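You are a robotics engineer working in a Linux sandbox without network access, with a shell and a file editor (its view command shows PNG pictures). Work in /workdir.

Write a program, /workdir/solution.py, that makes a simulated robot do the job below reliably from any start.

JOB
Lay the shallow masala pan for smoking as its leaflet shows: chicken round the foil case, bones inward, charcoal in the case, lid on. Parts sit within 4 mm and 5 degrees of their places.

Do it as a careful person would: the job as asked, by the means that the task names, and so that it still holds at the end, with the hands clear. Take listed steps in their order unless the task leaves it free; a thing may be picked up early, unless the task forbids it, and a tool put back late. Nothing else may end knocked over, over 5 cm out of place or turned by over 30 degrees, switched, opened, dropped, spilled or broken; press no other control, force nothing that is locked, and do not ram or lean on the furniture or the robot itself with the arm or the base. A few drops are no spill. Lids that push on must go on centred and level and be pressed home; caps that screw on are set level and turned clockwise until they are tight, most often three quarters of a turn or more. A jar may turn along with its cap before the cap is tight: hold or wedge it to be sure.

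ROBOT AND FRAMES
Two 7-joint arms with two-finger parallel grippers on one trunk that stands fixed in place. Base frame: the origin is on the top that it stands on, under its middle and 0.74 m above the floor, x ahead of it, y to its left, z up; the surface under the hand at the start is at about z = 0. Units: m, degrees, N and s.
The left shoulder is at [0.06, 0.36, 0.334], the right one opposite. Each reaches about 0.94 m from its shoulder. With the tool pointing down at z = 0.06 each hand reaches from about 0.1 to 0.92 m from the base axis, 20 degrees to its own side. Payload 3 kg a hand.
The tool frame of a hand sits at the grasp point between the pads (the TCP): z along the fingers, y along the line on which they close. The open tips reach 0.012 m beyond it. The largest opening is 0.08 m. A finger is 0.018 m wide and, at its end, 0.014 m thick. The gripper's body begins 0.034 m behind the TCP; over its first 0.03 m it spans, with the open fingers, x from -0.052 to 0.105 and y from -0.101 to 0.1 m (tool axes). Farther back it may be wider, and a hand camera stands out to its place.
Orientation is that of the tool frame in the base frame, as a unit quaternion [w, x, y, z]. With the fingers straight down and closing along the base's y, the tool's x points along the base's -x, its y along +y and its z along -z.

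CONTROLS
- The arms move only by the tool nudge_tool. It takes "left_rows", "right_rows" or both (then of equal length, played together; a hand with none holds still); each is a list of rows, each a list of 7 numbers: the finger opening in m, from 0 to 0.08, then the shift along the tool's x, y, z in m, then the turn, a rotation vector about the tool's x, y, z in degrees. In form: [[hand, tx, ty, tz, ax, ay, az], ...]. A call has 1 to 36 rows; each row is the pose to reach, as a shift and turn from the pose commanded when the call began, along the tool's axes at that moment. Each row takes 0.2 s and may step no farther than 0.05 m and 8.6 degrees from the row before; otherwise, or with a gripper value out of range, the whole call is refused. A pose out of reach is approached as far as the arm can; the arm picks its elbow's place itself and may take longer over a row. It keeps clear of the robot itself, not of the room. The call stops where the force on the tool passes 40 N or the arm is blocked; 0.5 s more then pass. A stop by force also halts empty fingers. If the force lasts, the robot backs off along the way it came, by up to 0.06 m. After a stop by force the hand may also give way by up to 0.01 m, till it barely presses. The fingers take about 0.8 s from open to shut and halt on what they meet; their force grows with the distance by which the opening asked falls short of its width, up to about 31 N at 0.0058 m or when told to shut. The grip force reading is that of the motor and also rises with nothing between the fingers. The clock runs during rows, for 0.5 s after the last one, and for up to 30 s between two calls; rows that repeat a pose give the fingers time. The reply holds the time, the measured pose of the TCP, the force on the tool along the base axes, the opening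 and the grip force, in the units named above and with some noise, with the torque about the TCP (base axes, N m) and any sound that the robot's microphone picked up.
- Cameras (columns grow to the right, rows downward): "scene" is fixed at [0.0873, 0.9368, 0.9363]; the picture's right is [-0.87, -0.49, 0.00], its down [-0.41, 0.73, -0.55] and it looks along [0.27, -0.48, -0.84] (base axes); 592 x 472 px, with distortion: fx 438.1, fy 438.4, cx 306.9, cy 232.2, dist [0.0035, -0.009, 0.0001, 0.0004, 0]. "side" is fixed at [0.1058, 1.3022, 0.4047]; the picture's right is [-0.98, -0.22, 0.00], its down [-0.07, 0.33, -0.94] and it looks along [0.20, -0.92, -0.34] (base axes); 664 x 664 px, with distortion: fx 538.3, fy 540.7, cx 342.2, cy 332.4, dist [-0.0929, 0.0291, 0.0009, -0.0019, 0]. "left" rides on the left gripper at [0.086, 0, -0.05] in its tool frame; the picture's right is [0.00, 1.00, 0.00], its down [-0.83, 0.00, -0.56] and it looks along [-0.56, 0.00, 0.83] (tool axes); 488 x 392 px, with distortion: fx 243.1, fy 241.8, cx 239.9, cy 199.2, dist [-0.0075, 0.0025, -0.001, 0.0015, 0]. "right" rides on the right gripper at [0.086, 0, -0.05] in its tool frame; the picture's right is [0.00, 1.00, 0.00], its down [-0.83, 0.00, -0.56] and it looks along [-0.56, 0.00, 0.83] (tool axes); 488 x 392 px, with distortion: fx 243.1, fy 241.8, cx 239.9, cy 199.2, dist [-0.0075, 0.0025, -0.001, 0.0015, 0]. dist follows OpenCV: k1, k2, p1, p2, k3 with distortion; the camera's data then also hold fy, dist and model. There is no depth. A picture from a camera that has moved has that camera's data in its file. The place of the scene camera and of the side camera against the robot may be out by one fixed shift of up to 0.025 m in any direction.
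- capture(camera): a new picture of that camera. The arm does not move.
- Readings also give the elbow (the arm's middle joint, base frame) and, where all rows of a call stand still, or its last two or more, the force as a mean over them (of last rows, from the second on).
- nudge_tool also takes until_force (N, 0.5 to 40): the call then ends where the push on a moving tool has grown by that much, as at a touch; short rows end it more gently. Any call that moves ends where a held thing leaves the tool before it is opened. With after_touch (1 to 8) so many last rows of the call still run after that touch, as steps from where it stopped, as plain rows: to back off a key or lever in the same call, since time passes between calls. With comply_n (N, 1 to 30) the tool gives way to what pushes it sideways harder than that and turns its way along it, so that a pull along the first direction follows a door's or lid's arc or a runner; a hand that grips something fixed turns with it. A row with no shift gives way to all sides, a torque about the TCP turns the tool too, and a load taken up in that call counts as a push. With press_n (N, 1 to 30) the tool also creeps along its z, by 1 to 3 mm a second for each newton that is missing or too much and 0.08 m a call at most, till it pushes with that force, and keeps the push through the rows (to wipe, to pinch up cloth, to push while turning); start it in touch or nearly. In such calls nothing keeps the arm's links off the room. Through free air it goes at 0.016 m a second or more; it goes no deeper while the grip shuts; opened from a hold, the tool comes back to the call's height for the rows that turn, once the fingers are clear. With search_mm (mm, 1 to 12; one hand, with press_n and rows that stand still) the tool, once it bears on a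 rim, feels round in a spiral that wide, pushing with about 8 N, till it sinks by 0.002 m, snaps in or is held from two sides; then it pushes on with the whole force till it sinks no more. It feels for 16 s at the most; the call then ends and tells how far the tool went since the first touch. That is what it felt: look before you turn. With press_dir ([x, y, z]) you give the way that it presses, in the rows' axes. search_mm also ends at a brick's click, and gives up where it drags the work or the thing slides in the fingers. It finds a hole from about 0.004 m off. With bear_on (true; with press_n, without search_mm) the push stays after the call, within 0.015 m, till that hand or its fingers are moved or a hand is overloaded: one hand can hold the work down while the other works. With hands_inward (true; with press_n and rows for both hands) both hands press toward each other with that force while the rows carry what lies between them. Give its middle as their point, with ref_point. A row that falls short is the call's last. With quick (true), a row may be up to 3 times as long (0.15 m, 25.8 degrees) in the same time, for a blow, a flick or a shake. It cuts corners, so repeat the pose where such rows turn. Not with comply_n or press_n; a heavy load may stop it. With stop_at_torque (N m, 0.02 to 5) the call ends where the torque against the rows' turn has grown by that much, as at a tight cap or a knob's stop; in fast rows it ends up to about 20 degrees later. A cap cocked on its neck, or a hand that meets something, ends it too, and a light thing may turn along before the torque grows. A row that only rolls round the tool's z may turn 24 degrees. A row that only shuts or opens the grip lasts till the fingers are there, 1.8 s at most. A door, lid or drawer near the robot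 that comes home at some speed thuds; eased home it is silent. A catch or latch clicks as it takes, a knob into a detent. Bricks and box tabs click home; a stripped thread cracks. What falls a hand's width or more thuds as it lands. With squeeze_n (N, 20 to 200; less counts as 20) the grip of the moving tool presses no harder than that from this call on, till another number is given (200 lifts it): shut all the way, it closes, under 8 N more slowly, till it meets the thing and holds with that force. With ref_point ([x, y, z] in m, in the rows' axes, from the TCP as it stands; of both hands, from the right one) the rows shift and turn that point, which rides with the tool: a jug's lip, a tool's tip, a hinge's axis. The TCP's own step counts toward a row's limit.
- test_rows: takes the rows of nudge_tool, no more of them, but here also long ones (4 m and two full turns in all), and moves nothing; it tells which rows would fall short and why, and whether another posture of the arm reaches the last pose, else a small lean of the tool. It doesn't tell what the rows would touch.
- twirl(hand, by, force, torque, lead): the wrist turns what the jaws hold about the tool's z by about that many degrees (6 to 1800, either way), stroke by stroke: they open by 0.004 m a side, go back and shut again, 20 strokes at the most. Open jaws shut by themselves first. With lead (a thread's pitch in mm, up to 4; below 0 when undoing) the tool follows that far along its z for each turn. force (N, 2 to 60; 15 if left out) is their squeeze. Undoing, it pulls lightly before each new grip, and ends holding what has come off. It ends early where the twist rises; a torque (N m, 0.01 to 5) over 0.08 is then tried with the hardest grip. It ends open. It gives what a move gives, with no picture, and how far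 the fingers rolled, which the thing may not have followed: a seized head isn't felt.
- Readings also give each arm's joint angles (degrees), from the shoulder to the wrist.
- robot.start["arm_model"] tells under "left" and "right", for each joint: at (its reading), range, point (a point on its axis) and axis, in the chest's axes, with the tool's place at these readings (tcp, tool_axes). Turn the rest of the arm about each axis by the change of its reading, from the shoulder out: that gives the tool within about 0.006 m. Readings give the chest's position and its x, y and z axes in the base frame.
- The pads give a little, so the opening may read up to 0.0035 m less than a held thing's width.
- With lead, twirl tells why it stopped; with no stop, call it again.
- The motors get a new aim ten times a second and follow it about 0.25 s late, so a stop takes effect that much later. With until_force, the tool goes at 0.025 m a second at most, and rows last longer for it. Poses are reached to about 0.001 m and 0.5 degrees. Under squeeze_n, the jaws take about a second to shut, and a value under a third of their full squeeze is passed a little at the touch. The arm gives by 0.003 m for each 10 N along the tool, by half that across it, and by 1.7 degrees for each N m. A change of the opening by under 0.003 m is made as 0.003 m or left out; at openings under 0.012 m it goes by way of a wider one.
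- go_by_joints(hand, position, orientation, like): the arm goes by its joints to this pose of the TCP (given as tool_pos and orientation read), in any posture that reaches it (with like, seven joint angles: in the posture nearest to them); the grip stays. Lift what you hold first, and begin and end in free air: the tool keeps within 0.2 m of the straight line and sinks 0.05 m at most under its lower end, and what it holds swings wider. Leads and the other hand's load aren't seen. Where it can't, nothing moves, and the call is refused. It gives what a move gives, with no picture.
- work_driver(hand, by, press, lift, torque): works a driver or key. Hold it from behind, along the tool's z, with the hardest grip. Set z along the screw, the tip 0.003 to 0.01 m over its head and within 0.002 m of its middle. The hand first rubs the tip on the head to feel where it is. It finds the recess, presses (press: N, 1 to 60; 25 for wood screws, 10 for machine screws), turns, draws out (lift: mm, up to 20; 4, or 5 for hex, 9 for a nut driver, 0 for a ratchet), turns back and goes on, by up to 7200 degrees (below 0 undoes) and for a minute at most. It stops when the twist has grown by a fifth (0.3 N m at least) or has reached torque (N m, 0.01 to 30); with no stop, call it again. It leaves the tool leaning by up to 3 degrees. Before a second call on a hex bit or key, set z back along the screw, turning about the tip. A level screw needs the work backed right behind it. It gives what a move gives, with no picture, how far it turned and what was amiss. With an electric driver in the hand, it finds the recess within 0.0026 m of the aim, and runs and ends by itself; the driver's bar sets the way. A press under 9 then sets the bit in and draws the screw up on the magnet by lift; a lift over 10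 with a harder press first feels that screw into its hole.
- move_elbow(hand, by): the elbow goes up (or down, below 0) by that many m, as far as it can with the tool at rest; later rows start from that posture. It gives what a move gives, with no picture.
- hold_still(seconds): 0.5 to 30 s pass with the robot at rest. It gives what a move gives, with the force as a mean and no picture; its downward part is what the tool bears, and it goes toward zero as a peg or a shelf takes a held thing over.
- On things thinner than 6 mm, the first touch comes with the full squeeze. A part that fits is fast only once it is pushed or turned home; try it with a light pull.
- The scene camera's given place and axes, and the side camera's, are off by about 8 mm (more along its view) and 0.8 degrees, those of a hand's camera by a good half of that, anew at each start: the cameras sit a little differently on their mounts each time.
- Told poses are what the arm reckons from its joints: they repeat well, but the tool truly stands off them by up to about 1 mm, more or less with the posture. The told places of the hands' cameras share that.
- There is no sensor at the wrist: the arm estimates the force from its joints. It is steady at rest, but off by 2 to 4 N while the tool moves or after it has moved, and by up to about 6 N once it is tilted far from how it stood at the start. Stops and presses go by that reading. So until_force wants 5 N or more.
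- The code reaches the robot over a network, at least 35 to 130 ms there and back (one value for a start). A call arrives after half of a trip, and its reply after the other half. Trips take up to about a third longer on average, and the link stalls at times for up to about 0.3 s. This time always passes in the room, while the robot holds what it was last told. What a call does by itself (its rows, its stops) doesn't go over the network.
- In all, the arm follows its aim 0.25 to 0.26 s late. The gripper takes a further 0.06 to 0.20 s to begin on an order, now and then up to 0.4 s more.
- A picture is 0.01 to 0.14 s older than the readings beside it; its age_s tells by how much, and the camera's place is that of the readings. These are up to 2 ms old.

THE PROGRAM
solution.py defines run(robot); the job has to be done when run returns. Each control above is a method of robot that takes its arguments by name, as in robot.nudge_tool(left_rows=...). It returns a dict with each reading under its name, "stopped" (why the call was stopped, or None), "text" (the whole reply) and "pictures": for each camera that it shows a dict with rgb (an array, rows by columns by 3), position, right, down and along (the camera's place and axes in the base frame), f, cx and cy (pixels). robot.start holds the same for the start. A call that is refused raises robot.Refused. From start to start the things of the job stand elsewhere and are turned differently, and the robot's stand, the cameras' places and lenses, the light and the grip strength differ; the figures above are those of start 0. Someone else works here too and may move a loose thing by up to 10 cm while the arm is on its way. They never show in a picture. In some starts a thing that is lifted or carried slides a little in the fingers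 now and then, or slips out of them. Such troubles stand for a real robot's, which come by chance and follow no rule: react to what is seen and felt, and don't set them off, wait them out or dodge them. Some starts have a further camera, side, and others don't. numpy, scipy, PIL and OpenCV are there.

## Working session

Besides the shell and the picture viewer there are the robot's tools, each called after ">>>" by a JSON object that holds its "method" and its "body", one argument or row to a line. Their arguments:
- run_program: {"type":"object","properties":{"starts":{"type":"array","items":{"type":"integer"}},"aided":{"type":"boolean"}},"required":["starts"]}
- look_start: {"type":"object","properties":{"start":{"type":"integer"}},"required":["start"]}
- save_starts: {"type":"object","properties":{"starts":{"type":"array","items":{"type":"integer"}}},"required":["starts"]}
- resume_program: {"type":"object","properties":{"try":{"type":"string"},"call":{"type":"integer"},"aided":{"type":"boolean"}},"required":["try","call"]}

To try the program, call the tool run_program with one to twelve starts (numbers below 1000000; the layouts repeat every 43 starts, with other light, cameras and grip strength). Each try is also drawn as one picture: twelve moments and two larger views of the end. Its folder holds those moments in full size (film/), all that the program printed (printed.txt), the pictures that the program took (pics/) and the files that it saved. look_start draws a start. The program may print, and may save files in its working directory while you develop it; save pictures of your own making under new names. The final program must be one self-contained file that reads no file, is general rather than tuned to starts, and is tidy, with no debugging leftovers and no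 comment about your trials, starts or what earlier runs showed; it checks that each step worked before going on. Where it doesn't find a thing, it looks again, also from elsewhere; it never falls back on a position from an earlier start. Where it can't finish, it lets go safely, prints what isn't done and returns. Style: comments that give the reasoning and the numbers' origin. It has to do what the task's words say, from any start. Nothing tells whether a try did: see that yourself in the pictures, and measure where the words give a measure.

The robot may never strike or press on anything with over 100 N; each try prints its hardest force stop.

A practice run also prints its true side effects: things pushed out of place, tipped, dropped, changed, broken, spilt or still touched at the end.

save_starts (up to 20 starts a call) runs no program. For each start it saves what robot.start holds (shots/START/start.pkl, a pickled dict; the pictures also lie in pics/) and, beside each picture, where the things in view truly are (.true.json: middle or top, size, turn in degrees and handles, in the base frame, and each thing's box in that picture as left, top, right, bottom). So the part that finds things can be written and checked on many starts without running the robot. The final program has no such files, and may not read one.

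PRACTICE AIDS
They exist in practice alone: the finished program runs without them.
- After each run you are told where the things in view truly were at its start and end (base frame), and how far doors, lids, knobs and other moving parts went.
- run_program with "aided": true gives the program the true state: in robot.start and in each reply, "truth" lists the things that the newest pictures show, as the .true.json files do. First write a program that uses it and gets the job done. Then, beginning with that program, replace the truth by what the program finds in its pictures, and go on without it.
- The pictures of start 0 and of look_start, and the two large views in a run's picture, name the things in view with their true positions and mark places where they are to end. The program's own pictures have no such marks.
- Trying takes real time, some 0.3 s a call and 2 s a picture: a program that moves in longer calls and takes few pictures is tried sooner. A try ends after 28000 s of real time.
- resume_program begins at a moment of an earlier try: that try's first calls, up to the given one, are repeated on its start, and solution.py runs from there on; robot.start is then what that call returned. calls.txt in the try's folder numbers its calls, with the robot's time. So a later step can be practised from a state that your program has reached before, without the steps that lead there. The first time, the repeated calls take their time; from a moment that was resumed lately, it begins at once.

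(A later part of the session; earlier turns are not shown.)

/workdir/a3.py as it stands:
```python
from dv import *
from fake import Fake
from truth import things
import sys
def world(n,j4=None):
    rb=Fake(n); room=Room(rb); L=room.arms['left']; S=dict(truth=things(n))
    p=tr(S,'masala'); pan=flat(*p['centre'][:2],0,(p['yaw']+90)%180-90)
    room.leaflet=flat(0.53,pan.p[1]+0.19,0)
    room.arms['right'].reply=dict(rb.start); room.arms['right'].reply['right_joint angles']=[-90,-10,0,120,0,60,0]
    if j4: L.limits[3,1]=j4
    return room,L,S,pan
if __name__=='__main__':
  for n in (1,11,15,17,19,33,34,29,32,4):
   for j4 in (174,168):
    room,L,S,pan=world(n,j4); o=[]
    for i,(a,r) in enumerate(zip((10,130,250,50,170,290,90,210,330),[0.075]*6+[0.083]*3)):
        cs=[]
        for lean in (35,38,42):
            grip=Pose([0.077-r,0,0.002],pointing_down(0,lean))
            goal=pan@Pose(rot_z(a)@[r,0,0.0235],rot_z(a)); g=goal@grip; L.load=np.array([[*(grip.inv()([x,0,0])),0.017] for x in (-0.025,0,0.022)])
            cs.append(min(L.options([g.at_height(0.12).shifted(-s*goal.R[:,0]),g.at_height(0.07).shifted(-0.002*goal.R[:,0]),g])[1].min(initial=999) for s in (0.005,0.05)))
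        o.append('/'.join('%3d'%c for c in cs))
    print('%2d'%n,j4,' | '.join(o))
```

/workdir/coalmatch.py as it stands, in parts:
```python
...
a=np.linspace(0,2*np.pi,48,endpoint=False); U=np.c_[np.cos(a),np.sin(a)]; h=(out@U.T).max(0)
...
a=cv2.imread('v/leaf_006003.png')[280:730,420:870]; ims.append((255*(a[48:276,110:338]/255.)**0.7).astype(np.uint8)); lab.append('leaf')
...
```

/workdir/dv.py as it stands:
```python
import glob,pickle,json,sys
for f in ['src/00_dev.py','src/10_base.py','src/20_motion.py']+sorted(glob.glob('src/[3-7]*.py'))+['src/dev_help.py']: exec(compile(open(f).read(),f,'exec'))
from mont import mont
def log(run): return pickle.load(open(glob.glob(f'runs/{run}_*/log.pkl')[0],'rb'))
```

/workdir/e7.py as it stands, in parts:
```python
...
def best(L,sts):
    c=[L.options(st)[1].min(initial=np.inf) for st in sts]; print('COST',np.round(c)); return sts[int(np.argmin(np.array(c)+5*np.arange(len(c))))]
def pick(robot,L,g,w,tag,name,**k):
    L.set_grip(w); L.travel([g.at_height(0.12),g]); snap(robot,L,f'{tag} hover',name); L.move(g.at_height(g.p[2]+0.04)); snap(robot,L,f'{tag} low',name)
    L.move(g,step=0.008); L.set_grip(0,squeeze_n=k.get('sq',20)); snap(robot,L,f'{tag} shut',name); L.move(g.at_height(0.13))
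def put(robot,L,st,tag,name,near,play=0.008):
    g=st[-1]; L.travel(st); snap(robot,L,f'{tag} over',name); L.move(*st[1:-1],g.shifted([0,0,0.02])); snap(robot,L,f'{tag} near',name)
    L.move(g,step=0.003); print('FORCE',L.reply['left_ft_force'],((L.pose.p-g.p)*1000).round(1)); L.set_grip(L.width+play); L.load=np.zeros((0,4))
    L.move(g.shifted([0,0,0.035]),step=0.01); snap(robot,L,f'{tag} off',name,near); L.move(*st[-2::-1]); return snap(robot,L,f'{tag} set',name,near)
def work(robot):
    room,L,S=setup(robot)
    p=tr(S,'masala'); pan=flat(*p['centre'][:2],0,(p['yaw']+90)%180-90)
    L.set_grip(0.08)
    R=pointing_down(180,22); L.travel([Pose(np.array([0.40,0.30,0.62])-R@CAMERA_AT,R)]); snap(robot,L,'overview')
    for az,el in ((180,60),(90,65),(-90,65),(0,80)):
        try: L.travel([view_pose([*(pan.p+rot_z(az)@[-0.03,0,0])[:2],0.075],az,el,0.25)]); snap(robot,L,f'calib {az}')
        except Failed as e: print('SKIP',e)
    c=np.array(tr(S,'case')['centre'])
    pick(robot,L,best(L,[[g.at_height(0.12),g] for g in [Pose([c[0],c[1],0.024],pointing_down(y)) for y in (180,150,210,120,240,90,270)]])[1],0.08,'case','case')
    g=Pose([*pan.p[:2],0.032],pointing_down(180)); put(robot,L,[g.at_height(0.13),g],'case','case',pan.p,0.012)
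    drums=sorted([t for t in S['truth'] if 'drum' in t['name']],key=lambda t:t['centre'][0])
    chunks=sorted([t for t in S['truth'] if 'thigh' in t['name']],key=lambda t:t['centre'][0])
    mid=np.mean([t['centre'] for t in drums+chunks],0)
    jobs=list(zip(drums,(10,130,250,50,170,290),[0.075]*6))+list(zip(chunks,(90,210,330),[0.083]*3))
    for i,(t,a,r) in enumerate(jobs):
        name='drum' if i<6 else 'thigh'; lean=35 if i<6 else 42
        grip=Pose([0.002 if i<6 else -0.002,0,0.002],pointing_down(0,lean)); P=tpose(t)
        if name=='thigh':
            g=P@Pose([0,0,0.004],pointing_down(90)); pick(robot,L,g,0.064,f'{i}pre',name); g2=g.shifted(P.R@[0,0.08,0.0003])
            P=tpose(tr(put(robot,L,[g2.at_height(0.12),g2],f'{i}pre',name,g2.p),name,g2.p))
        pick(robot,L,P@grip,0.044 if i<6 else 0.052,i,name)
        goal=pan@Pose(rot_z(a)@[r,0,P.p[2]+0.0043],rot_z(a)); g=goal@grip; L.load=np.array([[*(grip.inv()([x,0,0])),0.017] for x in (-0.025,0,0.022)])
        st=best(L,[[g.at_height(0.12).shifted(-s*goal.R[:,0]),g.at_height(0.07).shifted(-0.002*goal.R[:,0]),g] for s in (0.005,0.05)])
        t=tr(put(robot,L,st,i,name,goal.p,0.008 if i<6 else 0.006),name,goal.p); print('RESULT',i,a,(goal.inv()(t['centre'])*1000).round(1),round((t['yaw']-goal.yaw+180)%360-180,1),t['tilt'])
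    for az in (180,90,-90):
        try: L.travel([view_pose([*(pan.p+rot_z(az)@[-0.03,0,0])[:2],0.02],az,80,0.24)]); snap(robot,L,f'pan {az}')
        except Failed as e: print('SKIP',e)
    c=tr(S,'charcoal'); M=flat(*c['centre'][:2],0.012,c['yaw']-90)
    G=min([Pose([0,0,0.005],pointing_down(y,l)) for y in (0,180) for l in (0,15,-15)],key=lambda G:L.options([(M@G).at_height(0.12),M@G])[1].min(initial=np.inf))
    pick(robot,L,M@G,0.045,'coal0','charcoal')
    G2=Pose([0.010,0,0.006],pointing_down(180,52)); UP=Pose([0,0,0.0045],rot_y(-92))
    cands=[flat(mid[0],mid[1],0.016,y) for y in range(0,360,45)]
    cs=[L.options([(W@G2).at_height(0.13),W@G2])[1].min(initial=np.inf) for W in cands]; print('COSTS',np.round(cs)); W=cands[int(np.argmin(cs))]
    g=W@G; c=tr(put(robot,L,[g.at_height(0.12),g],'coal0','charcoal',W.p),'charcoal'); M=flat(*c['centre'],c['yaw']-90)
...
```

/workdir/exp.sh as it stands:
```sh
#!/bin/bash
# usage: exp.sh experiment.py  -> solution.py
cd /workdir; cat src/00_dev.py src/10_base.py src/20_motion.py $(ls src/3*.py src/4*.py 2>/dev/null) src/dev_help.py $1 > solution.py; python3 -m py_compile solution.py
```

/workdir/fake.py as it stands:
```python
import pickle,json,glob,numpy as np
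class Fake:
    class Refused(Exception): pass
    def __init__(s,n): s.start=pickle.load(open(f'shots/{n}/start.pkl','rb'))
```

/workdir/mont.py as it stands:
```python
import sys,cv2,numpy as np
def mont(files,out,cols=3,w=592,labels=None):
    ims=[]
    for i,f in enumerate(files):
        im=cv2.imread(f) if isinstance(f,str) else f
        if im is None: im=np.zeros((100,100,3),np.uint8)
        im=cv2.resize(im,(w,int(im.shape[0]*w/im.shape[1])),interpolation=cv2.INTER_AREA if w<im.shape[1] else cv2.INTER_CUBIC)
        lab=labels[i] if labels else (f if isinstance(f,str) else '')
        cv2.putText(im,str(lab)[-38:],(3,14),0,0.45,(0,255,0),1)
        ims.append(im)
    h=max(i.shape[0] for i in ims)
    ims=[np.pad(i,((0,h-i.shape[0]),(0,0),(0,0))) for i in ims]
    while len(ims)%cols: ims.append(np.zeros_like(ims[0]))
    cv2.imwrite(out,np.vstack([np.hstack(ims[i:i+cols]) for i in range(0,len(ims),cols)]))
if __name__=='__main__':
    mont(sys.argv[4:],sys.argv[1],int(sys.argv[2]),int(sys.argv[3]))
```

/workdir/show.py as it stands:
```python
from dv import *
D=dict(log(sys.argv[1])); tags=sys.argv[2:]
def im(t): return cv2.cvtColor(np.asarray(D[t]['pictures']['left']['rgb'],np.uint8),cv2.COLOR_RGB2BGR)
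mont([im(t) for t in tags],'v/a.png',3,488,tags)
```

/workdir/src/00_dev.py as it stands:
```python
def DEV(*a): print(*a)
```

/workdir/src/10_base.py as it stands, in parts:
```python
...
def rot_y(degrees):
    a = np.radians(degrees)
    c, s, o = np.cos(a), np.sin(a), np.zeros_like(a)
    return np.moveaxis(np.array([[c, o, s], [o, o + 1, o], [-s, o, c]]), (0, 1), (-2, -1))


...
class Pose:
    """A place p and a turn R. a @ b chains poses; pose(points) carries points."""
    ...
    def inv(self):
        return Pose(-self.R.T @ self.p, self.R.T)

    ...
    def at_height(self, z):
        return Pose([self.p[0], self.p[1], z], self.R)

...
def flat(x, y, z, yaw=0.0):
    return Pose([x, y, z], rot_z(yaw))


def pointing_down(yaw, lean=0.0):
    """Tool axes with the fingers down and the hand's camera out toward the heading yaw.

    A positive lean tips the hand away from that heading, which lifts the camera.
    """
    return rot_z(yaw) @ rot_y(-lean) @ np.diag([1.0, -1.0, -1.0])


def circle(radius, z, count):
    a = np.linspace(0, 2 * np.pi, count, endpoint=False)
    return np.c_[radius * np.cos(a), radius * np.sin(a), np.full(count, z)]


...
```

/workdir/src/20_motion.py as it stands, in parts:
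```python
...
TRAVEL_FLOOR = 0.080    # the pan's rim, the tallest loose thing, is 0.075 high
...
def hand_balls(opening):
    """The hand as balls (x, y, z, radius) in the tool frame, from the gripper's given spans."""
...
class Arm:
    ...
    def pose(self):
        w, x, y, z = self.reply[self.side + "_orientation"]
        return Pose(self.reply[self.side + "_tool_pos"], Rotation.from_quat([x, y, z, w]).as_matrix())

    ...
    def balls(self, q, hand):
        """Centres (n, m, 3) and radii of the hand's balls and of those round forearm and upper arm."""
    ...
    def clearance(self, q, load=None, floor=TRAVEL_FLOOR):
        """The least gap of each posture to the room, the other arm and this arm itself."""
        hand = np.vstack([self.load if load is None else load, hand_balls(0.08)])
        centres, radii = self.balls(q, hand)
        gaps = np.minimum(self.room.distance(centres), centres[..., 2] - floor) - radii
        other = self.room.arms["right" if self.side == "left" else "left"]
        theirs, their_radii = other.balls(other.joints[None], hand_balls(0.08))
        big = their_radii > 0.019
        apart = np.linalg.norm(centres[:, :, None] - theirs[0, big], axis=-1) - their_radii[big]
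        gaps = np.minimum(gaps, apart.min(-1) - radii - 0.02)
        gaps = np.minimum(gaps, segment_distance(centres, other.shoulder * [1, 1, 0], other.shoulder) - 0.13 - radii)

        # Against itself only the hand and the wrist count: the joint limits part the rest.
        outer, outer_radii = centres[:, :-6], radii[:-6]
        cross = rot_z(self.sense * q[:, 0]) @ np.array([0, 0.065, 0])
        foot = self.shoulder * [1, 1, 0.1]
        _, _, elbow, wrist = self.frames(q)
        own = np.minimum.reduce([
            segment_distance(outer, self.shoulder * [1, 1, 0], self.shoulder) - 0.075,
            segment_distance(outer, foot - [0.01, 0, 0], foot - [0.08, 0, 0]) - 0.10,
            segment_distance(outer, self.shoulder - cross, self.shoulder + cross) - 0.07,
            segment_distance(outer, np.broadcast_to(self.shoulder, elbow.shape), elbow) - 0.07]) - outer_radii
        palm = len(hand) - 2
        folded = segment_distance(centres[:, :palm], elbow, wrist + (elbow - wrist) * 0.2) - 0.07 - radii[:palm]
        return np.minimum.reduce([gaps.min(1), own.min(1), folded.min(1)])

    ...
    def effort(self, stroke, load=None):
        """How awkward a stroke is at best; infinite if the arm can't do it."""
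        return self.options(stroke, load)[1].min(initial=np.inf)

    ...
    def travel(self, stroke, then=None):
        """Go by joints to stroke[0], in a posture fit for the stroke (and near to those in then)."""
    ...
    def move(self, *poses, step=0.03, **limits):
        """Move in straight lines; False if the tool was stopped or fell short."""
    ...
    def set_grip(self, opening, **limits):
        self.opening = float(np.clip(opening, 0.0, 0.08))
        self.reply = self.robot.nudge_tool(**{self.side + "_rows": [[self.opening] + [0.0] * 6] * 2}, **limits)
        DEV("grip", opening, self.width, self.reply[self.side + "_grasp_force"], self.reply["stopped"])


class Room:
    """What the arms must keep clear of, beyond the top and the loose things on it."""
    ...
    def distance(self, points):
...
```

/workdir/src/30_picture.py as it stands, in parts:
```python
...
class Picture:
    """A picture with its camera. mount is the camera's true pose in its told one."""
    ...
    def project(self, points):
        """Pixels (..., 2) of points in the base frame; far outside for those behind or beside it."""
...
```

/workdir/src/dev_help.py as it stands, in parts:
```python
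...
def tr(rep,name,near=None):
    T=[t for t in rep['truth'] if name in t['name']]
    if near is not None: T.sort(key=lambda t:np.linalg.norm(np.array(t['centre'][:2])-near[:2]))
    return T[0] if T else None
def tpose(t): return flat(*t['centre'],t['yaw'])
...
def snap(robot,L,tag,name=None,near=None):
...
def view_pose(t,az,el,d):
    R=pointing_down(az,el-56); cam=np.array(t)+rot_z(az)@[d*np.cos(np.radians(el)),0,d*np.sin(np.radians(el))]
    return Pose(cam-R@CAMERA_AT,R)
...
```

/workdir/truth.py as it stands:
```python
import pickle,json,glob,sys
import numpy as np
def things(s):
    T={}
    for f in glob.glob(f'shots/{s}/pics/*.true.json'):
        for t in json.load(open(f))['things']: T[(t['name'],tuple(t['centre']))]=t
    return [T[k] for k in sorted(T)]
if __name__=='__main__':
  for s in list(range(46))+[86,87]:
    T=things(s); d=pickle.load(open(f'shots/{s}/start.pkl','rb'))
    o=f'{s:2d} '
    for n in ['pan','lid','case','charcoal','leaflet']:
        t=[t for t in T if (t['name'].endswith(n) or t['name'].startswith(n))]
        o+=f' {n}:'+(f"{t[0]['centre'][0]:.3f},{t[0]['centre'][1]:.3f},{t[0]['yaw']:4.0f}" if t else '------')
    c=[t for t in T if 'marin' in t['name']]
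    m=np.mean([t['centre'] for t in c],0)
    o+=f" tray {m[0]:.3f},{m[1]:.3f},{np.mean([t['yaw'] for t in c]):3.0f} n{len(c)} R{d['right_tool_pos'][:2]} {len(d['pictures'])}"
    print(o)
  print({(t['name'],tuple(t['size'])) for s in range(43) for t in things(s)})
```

View /workdir/v/a.png

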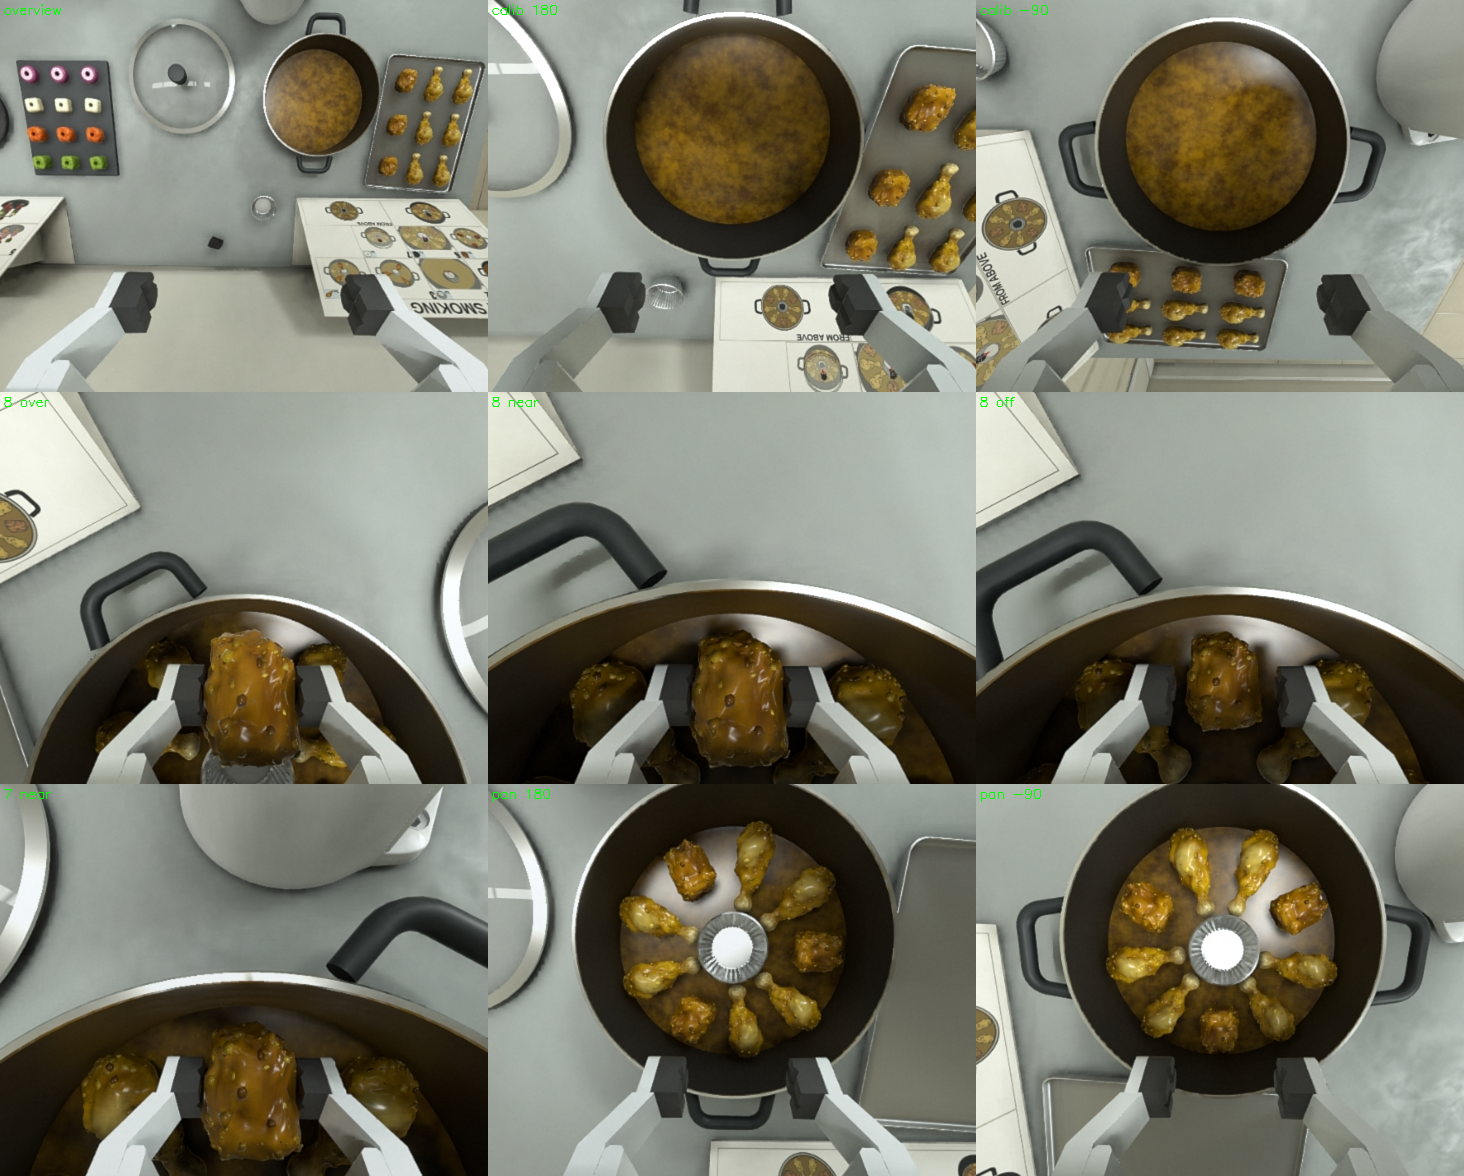

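```bash
cd /workdir; cat > a6.py <<'E'
from a3 import *
Lg=log('020')
last=None
for t,r in Lg:
    c=tr(r,'case'); p=tr(r,'masala')
    if c and (c['centre'],c['yaw'])!=last: print(t,c['centre'],c['yaw'],c['tilt'],p and p['centre']); last=(c['centre'],c['yaw'])
room,L,S,pan=world(11)
q=np.array([[62,-63,-131,155,-144,8,-148.]])
c,r=L.balls(q,hand_balls(0.04)); print(np.c_[pan.inv()(c[0,-13:]),r[-13:],c[0,-13:,2]-r[-13:]].round(3))
for t,rr in Lg:
    if 'near' in t:
        c,r=L.balls(np.array([rr['left_joint angles']]),hand_balls(0.04)); print(t,rr['left_joint angles'],(c[0,-10:-3,2]-r[-10:-3]-0.02).round(3))
E
python3 a6.py
```

```text
overview [0.556, 0.354, 0.015] 68.0 0 [0.3, 0.464, 0.038]
case shut [0.557, 0.354, 0.015] 68.0 0 [0.3, 0.464, 0.038]
case over [0.3, 0.464, 0.121] 38.0 0 [0.3, 0.464, 0.038]
case near [0.3, 0.464, 0.042] 38.0 0 [0.3, 0.464, 0.038]
case off [0.3, 0.464, 0.023] 38.0 0 [0.3, 0.464, 0.038]
3 off [0.301, 0.464, 0.023] 38.0 0 [0.3, 0.464, 0.038]
6 off [0.3, 0.465, 0.023] 37.0 0 [0.3, 0.464, 0.038]
7 off [0.297, 0.464, 0.023] 35.0 0 [0.3, 0.464, 0.038]
8 off [0.298, 0.464, 0.023] 35.0 0 [0.3, 0.464, 0.038]
[[-0.005  0.     0.141  0.046  0.095]
 [-0.036 -0.057  0.14   0.032  0.108]
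 [ 0.011  0.026  0.139  0.03   0.109]
 [-0.034  0.017  0.178  0.05   0.128]
 [-0.06   0.033  0.212  0.052  0.16 ]
 [-0.062  0.06   0.173  0.06   0.113]
 [-0.075  0.094  0.148  0.085  0.063]
 [-0.113  0.109  0.191  0.09   0.101]
 [-0.152  0.123  0.233  0.075  0.158]
 [-0.203  0.142  0.289  0.075  0.214]
 [-0.268  0.166  0.359  0.08   0.279]
 [-0.332  0.19   0.429  0.11   0.319]
 [-0.285  0.041  0.382  0.08   0.302]]
case near [15.3, 22.0, -53.0, 157.3, -116.1, -19.5, 82.2] [0.162 0.205 0.179 0.154 0.201 0.269 0.339]
0 near [59.1, -53.6, -118.7, 161.1, -155.2, 30.9, -93.5] [0.123 0.158 0.133 0.107 0.143 0.2   0.256]
1 near [23.1, 10.4, -49.8, 168.2, -65.1, 29.3, -13.6] [0.122 0.157 0.159 0.158 0.209 0.28  0.354]
2 near [69.0, 46.8, -75.0, 164.0, 77.5, 78.1, -14.0] [0.122 0.157 0.158 0.158 0.193 0.249 0.304]
3 near [92.4, -17.3, -128.1, 162.3, -146.9, 33.9, -26.9] [0.122 0.157 0.157 0.154 0.203 0.273 0.345]
4 near [29.5, 9.2, -50.6, 169.7, -19.6, 36.0, -14.5] [0.123 0.158 0.159 0.159 0.21  0.281 0.356]
5 near [86.3, -52.2, -116.8, 147.1, 143.5, -20.3, -72.7] [0.122 0.157 0.141 0.124 0.159 0.215 0.269]
6pre near [47.7, -43.2, -120.5, 140.7, -72.3, 38.1, -111.8] [0.154 0.197 0.171 0.145 0.183 0.241 0.298]
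6 near [53.0, 39.9, -68.7, 158.3, -118.8, 5.2, 19.9] [0.111 0.142 0.148 0.151 0.191 0.251 0.311]
7pre near [63.2, -46.1, -122.4, 133.1, -68.7, 41.0, -100.7] [0.154 0.197 0.171 0.146 0.182 0.237 0.291]
7 near [70.4, -38.5, -113.2, 162.0, -43.5, 61.4, 37.5] [0.11  0.142 0.144 0.142 0.184 0.246 0.309]
8pre near [78.9, -49.9, -125.4, 122.2, -63.7, 44.5, -93.4] [0.153 0.196 0.17  0.146 0.178 0.231 0.281]
8 near [61.3, -62.8, -130.4, 155.2, -144.3, 8.3, -148.0] [0.111 0.142 0.096 0.046 0.083 0.14  0.196]
```

```bash
cd /workdir; python3 - <<'E'
s=open('src/20_motion.py').read()
s=s.replace('''        gaps = np.minimum(self.room.distance(centres), centres[..., 2] - floor) - radii
''','''        floors = np.where(np.arange(len(radii)) < len(hand), floor, TRAVEL_FLOOR)
        gaps = np.minimum(self.room.distance(centres), centres[..., 2] - floors) - radii
''')
s=s.replace('''        """The least gap of each posture to the room, the other arm and this arm itself."""''','''        """The least gap of each posture to the room, the other arm and this arm itself.

        The hand is to stay above the given floor, the links always above the loose things.
        """''')
open('src/20_motion.py','w').write(s)
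s=open('e7.py').read()
head=s[:s.index('def work(robot):')]
open('e8.py','w').write(head+'''def work(robot):
    S=robot.start; print(S.keys())
    if 'arm_model' not in S: S['arm_model']=pickle.load(open('/workdir/shots/11/start.pkl','rb'))['arm_model']
    room=Room(robot); L=room.arms['left']; room.leaflet=flat(0.532,0.65,0); pan=flat(0.300,0.464,0,-1); mid=[0.355,0.731]
    M=flat(0.659,0.229,0.012,151-90)
    Gs=[Pose([0,0,0.005],pointing_down(y,l)) for y in (0,180,90,270) for l in (0,15,-15)]
    cs=[L.effort([(M@G).at_height(0.12),M@G]) for G in Gs]; print('COSTS',np.round(cs)); G=Gs[int(np.argmin(cs))]
    pick(robot,L,M@G,0.05,'coal0','charcoal')
    G2=Pose([0.010,0,0.006],pointing_down(180,52)); UP=Pose([0,0,0.0045],rot_y(-92))
    cands=[flat(mid[0],mid[1],0.016,y) for y in range(0,360,45)]
    cs=[L.effort([(W@G2).at_height(0.13),W@G2])+L.effort([(W@G).at_height(0.13),W@G]) for W in cands]; print('COSTS',np.round(cs)); W=cands[int(np.argmin(cs))]
    g=W@G; c=tr(put(robot,L,[g.at_height(0.12),g],'coal0','charcoal',W.p),'charcoal'); M=flat(*c['centre'],c['yaw']-90)
    pick(robot,L,M@G2,0.04,'coal1','charcoal')
    st=best(L,[[(W@UP@G2).at_height(0.14),W@UP@G2] for W in cands])
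    c=tr(put(robot,L,st,'coal1','charcoal',W.p),'charcoal'); print(c); B=tpose(c)
    for az in (180,90,0,-90):
        for el in (80,40):
            g=view_pose(B.p,az,el,0.125)
            try: L.travel([g.at_height(0.13),g]); L.move(g); snap(robot,L,f'stand {az} {el}','charcoal'); L.move(g.at_height(0.13))
            except Failed as e: print('SKIP',e)
    G3=Pose([0,0,0.0165+0.012-0.007],pointing_down(180)); pick(robot,L,B@G3,0.04,'coal2','charcoal')
    g=pan@Pose([0,0,0.009+0.0168])@G3; print(tr(put(robot,L,[g.at_height(0.13),g],'coal2','charcoal',pan.p,0.005),'charcoal'))
    c=[0.249,0.154]; g=Pose([c[0],c[1],0.05],pointing_down(180)); g=best(L,[[g.at_height(0.13),g] for g in [Pose([c[0],c[1],0.05],pointing_down(y)) for y in (180,135,90,45,0)]])[1]; pick(robot,L,g,0.06,'lid','lid',sq=200)
    L.move(g.at_height(0.17)); print(robot.hold_still(seconds=1)['left_ft_force']); L.load=np.array([[*p,0.02] for p in circle(0.105,0.03,16)])
    g=best(L,[[g.at_height(0.17),g] for g in [Pose([*pan.p[:2],0.12],pointing_down(y)) for y in (180,135,90,45,0,225)]]); L.travel(g); g=g[1]; snap(robot,L,'lid over','lid'); L.move(g.at_height(0.135)); snap(robot,L,'lid near','lid')
    L.move(g.at_height(0.105),step=0.001,until_force=12); print('LID',L.pose.p,L.reply['left_ft_force']); L.set_grip(0.06); snap(robot,L,'lid open','lid'); L.move(g.at_height(0.2)); snap(robot,L,'lid set','lid')
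''')
E
./exp.sh e8.py; tail -4 runs/020_start11/calls.txt | cut -c1-200
```

```text
421 435.7 s go_by_joints
422 436.4 s nudge_tool
423 436.5 s capture
424 437.6 s nudge_tool
```

>>> {"method": "resume_program", "body": {
  "try": "020_start11",
  "call": 425,
  "aided": true
}}

```text
refused: call: 1 to 424 in that try
```

>>> {"method": "resume_program", "body": {
  "try": "020_start11",
  "call": 424,
  "aided": true
}}

```text
start 11: the program crashed; ended at 610 s after 169 calls; force stops 1, the hardest at 40 N; side effects: dum lid is still touched; picture: runs/021_start11/film.png
truly, at the start (base frame, m): shallow masala pan middle [0.3, 0.464, 0.038], turned -1.0 degrees; marinated drumstick middle [0.263, 0.807, 0.019], turned -8.0 degrees; marinated drumstick middle [0.259, 0.739, 0.019], turned -8.0 degrees; marinated thigh chunk middle [0.253, 0.671, 0.02], turned -8.0 degrees; marinated drumstick middle [0.361, 0.8, 0.019], turned -4.0 degrees; marinated drumstick middle [0.356, 0.732, 0.019], turned -4.0 degrees; marinated thigh chunk middle [0.351, 0.664, 0.02], turned -4.0 degrees; marinated drumstick middle [0.459, 0.793, 0.019], turned 0.0 degrees; marinated drumstick middle [0.454, 0.725, 0.019], turned 0.0 degrees; marinated thigh chunk middle [0.449, 0.657, 0.02], turned 0.0 degrees; pleated foil case middle [0.556, 0.354, 0.015], turned 68.0 degrees; charcoal chunk middle [0.659, 0.229, 0.012], turned 151.0 degrees; domed pan lid middle [0.249, 0.154, 0.029], turned 163.0 degrees; green tikka cube middle [0.446, -0.055, 0.026], turned -83.0 degrees; orange tikka cube middle [0.378, -0.055, 0.026], turned -97.0 degrees; green tikka cube middle [0.446, -0.125, 0.026], turned -97.0 degrees
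truly, at the end (base frame, m): shallow masala pan middle [0.3, 0.464, 0.038], turned -1.0 degrees; marinated drumstick middle [0.253, 0.523, 0.023], turned 129.0 degrees; marinated drumstick middle [0.374, 0.475, 0.023], turned 12.0 degrees; marinated thigh chunk middle [0.301, 0.542, 0.024], turned 89.0 degrees; marinated drumstick middle [0.351, 0.519, 0.023], turned 51.0 degrees; marinated drumstick middle [0.273, 0.393, 0.023], turned -111.0 degrees; marinated thigh chunk middle [0.226, 0.424, 0.024], turned -152.0 degrees; marinated drumstick middle [0.325, 0.392, 0.023], turned -71.0 degrees; marinated drumstick middle [0.225, 0.481, 0.023], turned 165.0 degrees; marinated thigh chunk middle [0.369, 0.422, 0.024], turned -31.0 degrees; pleated foil case middle [0.298, 0.463, 0.023], turned 37.0 degrees; charcoal chunk middle [0.299, 0.463, 0.028], turned 0.0 degrees; domed pan lid middle [0.249, 0.154, 0.139], turned 163.0 degrees; onion chunk middle [0.244, -0.055, 0.021], turned -90.0 degrees; paneer cube middle [0.311, -0.055, 0.022], turned -97.0 degrees; orange tikka cube middle [0.378, -0.055, 0.026], turned -97.0 degrees
truly, parts that move: light switch rocker turns from -7 (shut) to 7 (open) degrees: 7 at the start, 7 to 7 on the way, 7 at the end
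  1. -1.  0.  1. -0. -1.] None 591.5
leg [  69.   18.  -76.  152. -145.  -31.    6.] [ 0. -0. -0.  0.  0.  0. -0.] None 593.0
leg [  75.   17.  -72.  151. -147.  -30.  -27.] [-1. -0.  1. -0. -1.  0.  1.] None 594.5
leg [  80.   16.  -68.  150. -150.  -29.  -60.] [-1. -0.  1. -0. -1.  0.  2.] None 596.1
leg [  86.   15.  -64.  149. -152.  -29.  -93.] [-2. -1.  3. -0. -2.  0.  2.] None 597.6
leg [  91.   14.  -60.  148. -155.  -28. -126.] [-4. -1.  5. -0. -4.  0.  4.] None 599.1
leg [  97.   12.  -56.  147. -157.  -27. -159.] [ 1.  0. -2.  0.  1. -0. -1.] None 600.7
move [0.249 0.154 0.12 ] [-0.2  0.   0.1] 0.1 [  98.   13.  -58.  148. -156.  -28. -160.] [0.7, 1.1, 0.6] 0.0604 None
test every row is in reach
SNAP lid hover [0.249, 0.154, 0.029] 163.0 0 [0.0, 0.058] rel [ -0.2   0.  -91.1] -17.1 w 0.0604
move [0.249 0.154 0.09 ] [-0.1  0.6 -0.6] 0.1 [  88.   17.  -49.  148. -147.  -24. -171.] [-0.1, -0.3, 0.1] 0.0604 None
SNAP lid low [0.249, 0.154, 0.029] 163.0 0 [0.0, 0.058] rel [ -0.1   0.6 -60.4] -17.0 w 0.0604
move [0.249 0.154 0.05 ] [-0.2  0.3 -0.7] 0.2 [  72.   21.  -35.  149. -137.  -18. -183.] [-0.4, 2.1, -0.2] 0.0604 None
grip 0 0.037 43.1 None
SNAP lid shut [0.249, 0.154, 0.029] 163.0 0 [0.0, 0.058] rel [ -0.1   0.3 -20.4] -17.1 w 0.037
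move [0.249 0.154 0.13 ] [-0.3  0.7 -0.6] 0.2 [ 100.   11.  -59.  147. -161.  -28. -155.] [-0.1, 0.6, -4.8] 0.037 None
move [0.249 0.154 0.17 ] [ -0.3   0.3 -11. ] 0.6 [ 126.    8.  -83.  147. -164.  -33. -151.] [0.3, 2.2, -4.4] 0.037 None
[0.0, 2.0, -4.3]
COST [inf inf inf inf inf inf]
Traceback (most recent call last):
  File "solution.py", line 474, in run
    try: work(robot)
         ~~~~^^^^^^^
  File "solution.py", line 519, in work
    g=best(L,[[g.at_height(0.17),g] for g in [Pose([*pan.p[:2],0.12],pointing_down(y)) for y in (180,135,90,45,0,225)]]); L.travel(g); g=g[1]; snap(robot,L,'lid over','lid'); L.move(g.at_height(0.135)); snap(robot,L,'lid near','lid')
                                                                                                                          ~~~~~~~~^^^
  File "solution.py", line 333, in travel
    raise OutOfReach("the %s arm finds no way to %s" % (self.side, stroke[-1].p.round(3)))
<run_path>.OutOfReach: the left arm finds no way to [0.3   0.464 0.12 ]
```

```bash
cd /workdir; head -1 runs/021_start11/printed.txt | cut -c1-600; grep -E "SNAP (coal|lid)|FORCE|REFUSED|COST|SKIP|^grip|stopped" runs/021_start11/printed.txt | cut -c1-260; python3 - <<'E'
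from dv import *
Lg=log('021'); last={}
for t,r in Lg:
    for th in r['truth']:
        if 'marin' in th['name'] or 'case' in th['name']:
            k=tuple(np.round(np.array(th['centre'][:2])/0.03+0.2)); v=(th['centre'],th['yaw'])
            if k in last and last[k]!=v: print(t,th['name'],last[k],v)
            last[k]=v
E
```

```text
dict_keys(['stopped', 'text', 'clock', 'left_tool_pos', 'left_orientation', 'left_ft_force', 'left_mean force', 'left_torque', 'left_grip_width', 'left_grasp_force', 'left_joint angles', 'left_elbow', 'right_tool_pos', 'right_orientation', 'right_ft_force', 'right_mean force', 'right_torque', 'right_grip_width', 'right_grasp_force', 'right_joint angles', 'right_elbow', "left joints allow a turn about the tool's z of", 'chest position', 'chest axes', 'hardest press of base, trunk or arm so far', 'stops so far', 'truth', 'pictures', 'arm_model'])
dict_keys(['stopped', 'text', 'clock', 'left_tool_pos', 'left_orientation', 'left_ft_force', 'left_mean force', 'left_torque', 'left_grip_width', 'left_grasp_force', 'left_joint angles', 'left_elbow', 'right_tool_pos', 'right_orientation', 'right_ft_force', 'r
COSTS [inf inf inf inf inf inf inf inf  5. inf inf inf]
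grip 0.05 0.0498 0.0 None
SNAP coal0 hover [0.659, 0.229, 0.012] 151.0 92 [-0.001, 0.025] rel [  -0.5    0.5 -108. ] -0.4 w 0.0498
SNAP coal0 low [0.659, 0.229, 0.012] 151.0 92 [-0.001, 0.025] rel [ -0.8  -0.1 -44.8] -0.3 w 0.0498
grip 0 0.034 16.4 None
SNAP coal0 shut [0.659, 0.229, 0.012] 151.0 92 [-0.001, 0.025] rel [-1.2  0.1 -4.5] -0.4 w 0.034
COSTS [11. 10. 14. 17. 24. inf 19. 12.]
SNAP coal0 over [0.356, 0.73, 0.116] 135.0 91 [0.103, 0.128] rel [-0.8  0.4 -3.5] -0.1 w 0.034
SNAP coal0 near [0.356, 0.73, 0.036] 135.0 91 [0.023, 0.049] rel [-1.2  0.6 -5. ] -0.1 w 0.034
FORCE [0.4, 1.2, 0.1] [ 0.8 -0.5  0.3]
grip 0.042 0.0419 0.1 None
SNAP coal0 off [0.356, 0.73, 0.016] 135.0 92 [0.003, 0.029] rel [ -0.6   0.2 -40. ] 0.4 w 0.0419
SNAP coal0 set [0.356, 0.73, 0.016] 135.0 92 [0.003, 0.029] rel [  -0.6    0.3 -104.2] 0.4 w 0.0419
grip 0.04 0.0389 0.1 None
SNAP coal1 hover [0.356, 0.73, 0.016] 135.0 92 [0.003, 0.029] rel [  10.8    0.6 -104.1] -90.4 w 0.0389
SNAP coal1 low [0.356, 0.73, 0.016] 135.0 92 [0.003, 0.029] rel [ 10.1   0.6 -45.5] -90.3 w 0.0389
grip 0 0.0264 17.1 None
SNAP coal1 shut [0.356, 0.731, 0.016] 135.0 92 [0.003, 0.028] rel [ 9.1  0.3 -5.2] -90.6 w 0.0264
COST [11. 18. 11.  8. 13.  3.  3.  6.]
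SNAP coal1 over [0.354, 0.732, 0.131] 91.0 1 [0.113, 0.148] rel [-6.1 -0.6 -9.4] -88.9 w 0.0264
SNAP coal1 near [0.354, 0.732, 0.041] 91.0 1 [0.023, 0.058] rel [-5.9 -0.8 -9. ] -88.9 w 0.0264
FORCE [-0.3, 1.6, 2.0] [-0.5  0.1  0.6]
grip 0.0344 0.0343 0.0 None
SNAP coal1 off [0.356, 0.733, 0.021] 91.0 7 [0.002, 0.04] rel [ -7.7  -2.  -44.2] -89.1 w 0.0343
SNAP coal1 set [0.356, 0.733, 0.021] 91.0 7 [0.002, 0.04] rel [  -8.    -1.9 -119.4] -89.2 w 0.0343
grip 0.04 0.0403 0.1 None
SNAP coal2 hover [0.356, 0.733, 0.021] 91.0 7 [0.002, 0.04] rel [  0.9   0.8 -99. ] 179.7 w 0.0403
SNAP coal2 low [0.356, 0.733, 0.021] 91.0 7 [0.002, 0.04] rel [  0.3   0.8 -61. ] 179.8 w 0.0403
grip 0 0.0228 16.5 None
SNAP coal2 shut [0.355, 0.733, 0.021] 91.0 4 [0.003, 0.039] rel [  0.3   0.2 -21.4] 179.8 w 0.0228
REFUSED [54.0, -14.0, -102.0, 144.0, -78.0, 16.0, 85.0] [52.0, 2.0, -93.0, 148.0, -111.0, -7.0, 100.0]
SNAP coal2 over [0.3, 0.464, 0.106] -1.0 5 [0.088, 0.125] rel [  0.2   0.2 -24.2] -179.9 w 0.0221
SNAP coal2 near [0.299, 0.464, 0.044] -1.0 5 [0.025, 0.062] rel [  0.3  -0.3 -23.7] -179.9 w 0.0221
FORCE [-2.0, -0.7, 15.5] [-0.7 -1.2  3.1]
grip 0.0274 0.0274 0.1 None
SNAP coal2 off [0.299, 0.463, 0.028] 0.0 7 [0.009, 0.047] rel [  2.2   1.7 -51.3] -179.0 w 0.0274
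SNAP coal2 set [0.299, 0.463, 0.028] 0.0 7 [0.009, 0.047] rel [   1.     0.4 -101.4] -178.9 w 0.0274
COST [141. 142. 141. 141. 141.]
grip 0.06 0.0604 0.0 None
SNAP lid hover [0.249, 0.154, 0.029] 163.0 0 [0.0, 0.058] rel [ -0.2   0.  -91.1] -17.1 w 0.0604
SNAP lid low [0.249, 0.154, 0.029] 163.0 0 [0.0, 0.058] rel [ -0.1   0.6 -60.4] -17.0 w 0.0604
grip 0 0.037 43.1 None
SNAP lid shut [0.249, 0.154, 0.029] 163.0 0 [0.0, 0.058] rel [ -0.1   0.3 -20.4] -17.1 w 0.037
COST [inf inf inf inf inf inf]
```

```bash
cd /workdir; python3 show.py 021 "coal0 low" "coal1 shut" "coal1 near" "coal1 off" "coal2 shut" "coal2 near" "coal2 off" "lid hover" "lid shut"
```

```text
(no output)
```

View /workdir/v/a.png

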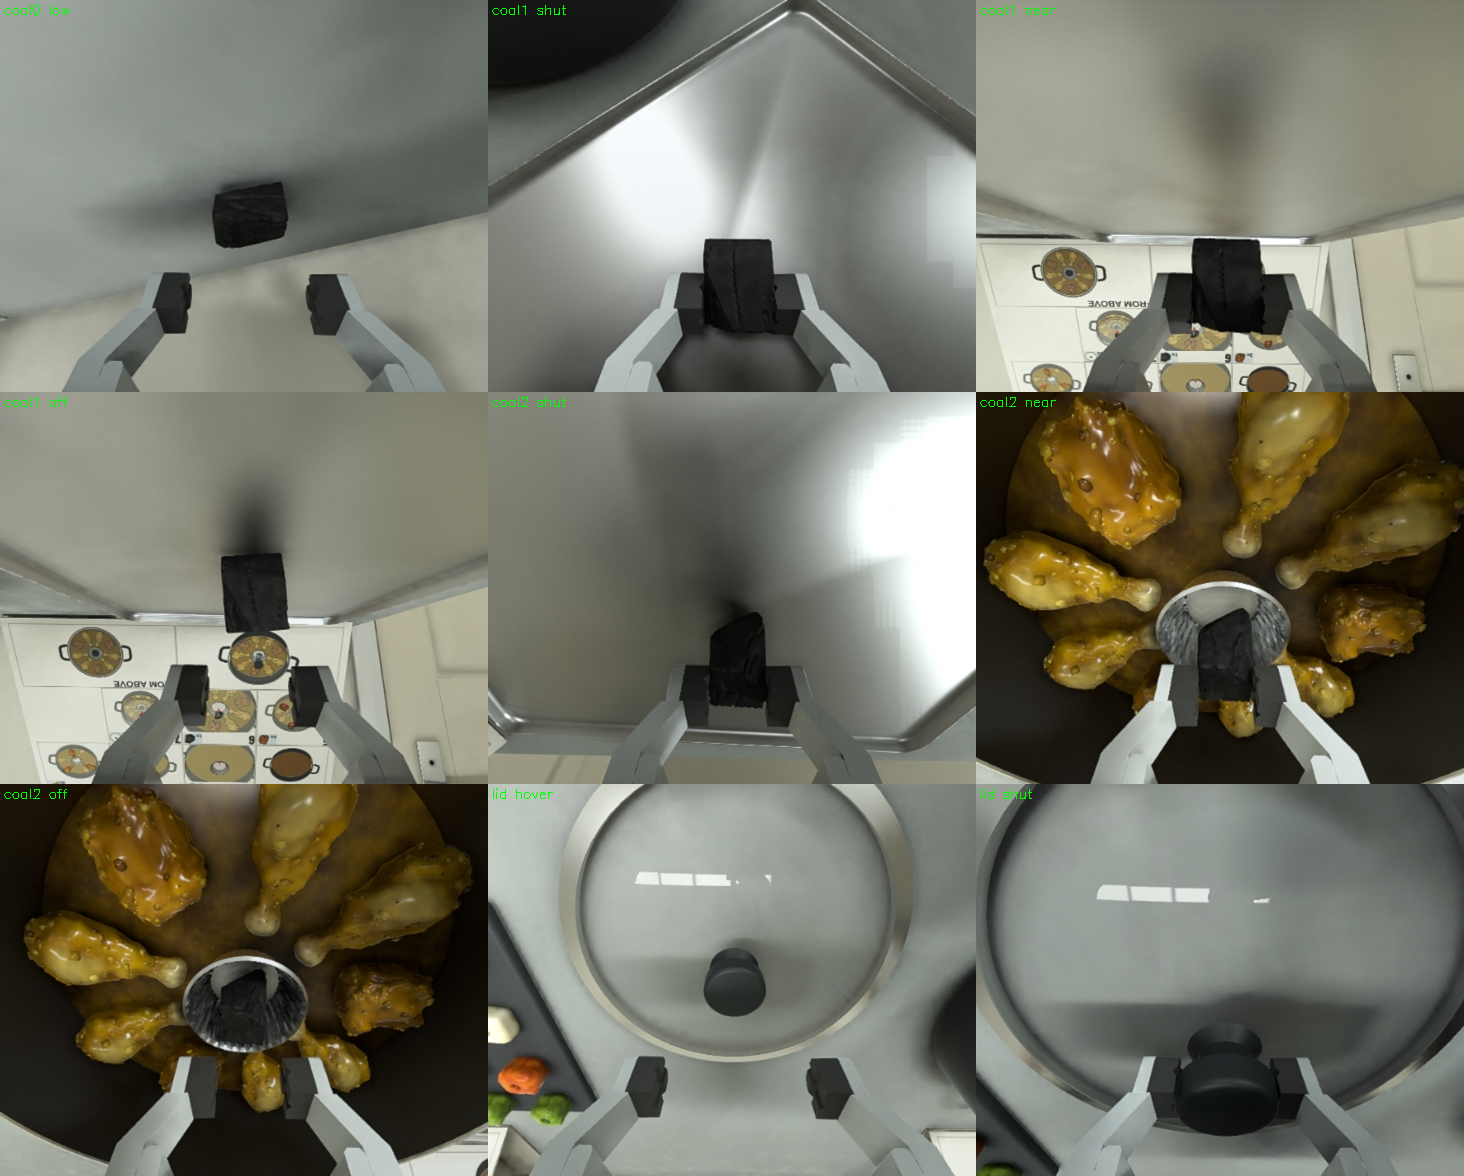

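```bash
cd /workdir; cat coalmatch.py | head -60; cat > a7.py <<'E'
from dv import *
Lg=log('021'); ims=[];labs=[]
for t,r in Lg:
    if t.startswith('stand') or t in('coal1 off','coal1 near','coal2 low','coal1 set'):
        P=Picture(r['pictures']['left']); c=tr(r,'charcoal'); u,v=P.project(np.array(c['centre']))
        s=0.03*243/np.linalg.norm(P.pose.p-c['centre'])
        M=np.array([[200/s,0,200-u*200/s],[0,200/s,200-v*200/s]])
        im=cv2.warpAffine(P.rgb,M,(400,400),flags=cv2.INTER_CUBIC); im=(255*(im.clip(0,255)/255)**0.5).astype(np.uint8)
        ims.append(im[...,::-1].copy()); labs.append(t)
mont(ims,'v/a.png',4,400,labs)
print(c)
E
python3 a7.py
```

```text
from dv import *
from scipy.spatial import ConvexHull
D=pickle.load(open('models2.pkl','rb')); C=D['coal']; V=C['V'].copy(); V[:,0]=np.minimum(V[:,0],0.0165); V[:,2]=np.minimum(V[:,2],0.0122)
out=np.array([(390,138),(528,155),(533,240),(520,395),(440,418),(345,436),(266,370),(262,300),(272,215)])*[1,-1]/9.2e3
a=np.linspace(0,2*np.pi,48,endpoint=False); U=np.c_[np.cos(a),np.sin(a)]; h=(out@U.T).max(0)
def cost(R):
    r=((V@R.T)[:,:2]@U.T).max(0)-h; A=np.c_[U,np.ones(48)]; return r-A[:,:2]@np.linalg.lstsq(A[:,:2],r,rcond=None)[0]
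Rs=Rotation.random(30000,random_state=0).as_matrix(); cs=np.array([np.sqrt((cost(R)**2).mean()) for R in Rs]); res=[]
el=np.radians(57); az=11
cam=np.array([[1,0,0],[0,np.sin(el),np.cos(el)],[0,-np.cos(el),np.sin(el)]])@rot_z(-az)  # world->(right,up,toward viewer)
for i in np.argsort(cs)[:150]:
    s=least_squares(lambda x:cost(rot_vec(x)@Rs[i])*1e3,np.zeros(3)); R=rot_vec(s.x)@Rs[i]
    if all(Pose(R=R).gap(Pose(R=o))[1]>12 for _,o in res): res.append((np.sqrt((s.fun**2).mean()),R))
res.sort(key=lambda t:t[0]); H=ConvexHull(V); ims=[];lab=[]
def render(R):
    u,v=np.meshgrid(np.linspace(-.022,.022,300),np.linspace(.022,-.022,300)); o=np.stack([u,v,np.full_like(u,0.05)],-1)@R; d=-R[2]
    nd=H.equations[:,:3]@d; t=-(o@H.equations[:,:3].T+H.equations[:,3])/nd; tin=np.where(nd<0,t,-9); k=tin.argmax(-1); ok=tin.max(-1)<np.where(nd>0,t,9).min(-1); X=o+tin.max(-1)[...,None]*d; N=H.equations[k,:3]
    acc=np.zeros(u.shape); W=acc+1e-9
    for tag,dd,_ in C['views']:
        P=Picture(dd); g=np.log(P.rgb.mean(2)+5); g=g-cv2.GaussianBlur(g,(0,0),3); uv=P.project(X).astype(np.float32); w=np.maximum(N@(P.pose.p/np.linalg.norm(P.pose.p)),0)**6
        acc+=w*cv2.remap(g,uv[...,0],uv[...,1],1).clip(-.3,.3); W+=w
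    im=np.where(ok,110+70*(N@R.T)@[-0.5,0.6,0.3]+200*acc/W,255).clip(0,255).astype(np.uint8); return cv2.cvtColor(im,cv2.COLOR_GRAY2BGR)
for c,R in res[:11]:
    Wd=cam.T@R; up=Wd[2]; print(round(c,2),'up in model',up.round(2),'x->',Wd[:,0].round(2),'y->',Wd[:,1].round(2)); ims.append(render(R)); lab.append(f'{c:.2f} up {up.round(2)}')
a=cv2.imread('v/leaf_006003.png')[280:730,420:870]; ims.append((255*(a[48:276,110:338]/255.)**0.7).astype(np.uint8)); lab.append('leaf')
mont(ims,'v/a.png',4,400,lab)
{'name': 'charcoal chunk', 'centre': [0.356, 0.733, 0.021], 'size': [0.027, 0.024, 0.034], 'yaw': 91.0, 'tilt': 7, 'foot_top_z': [0.002, 0.04]}
```

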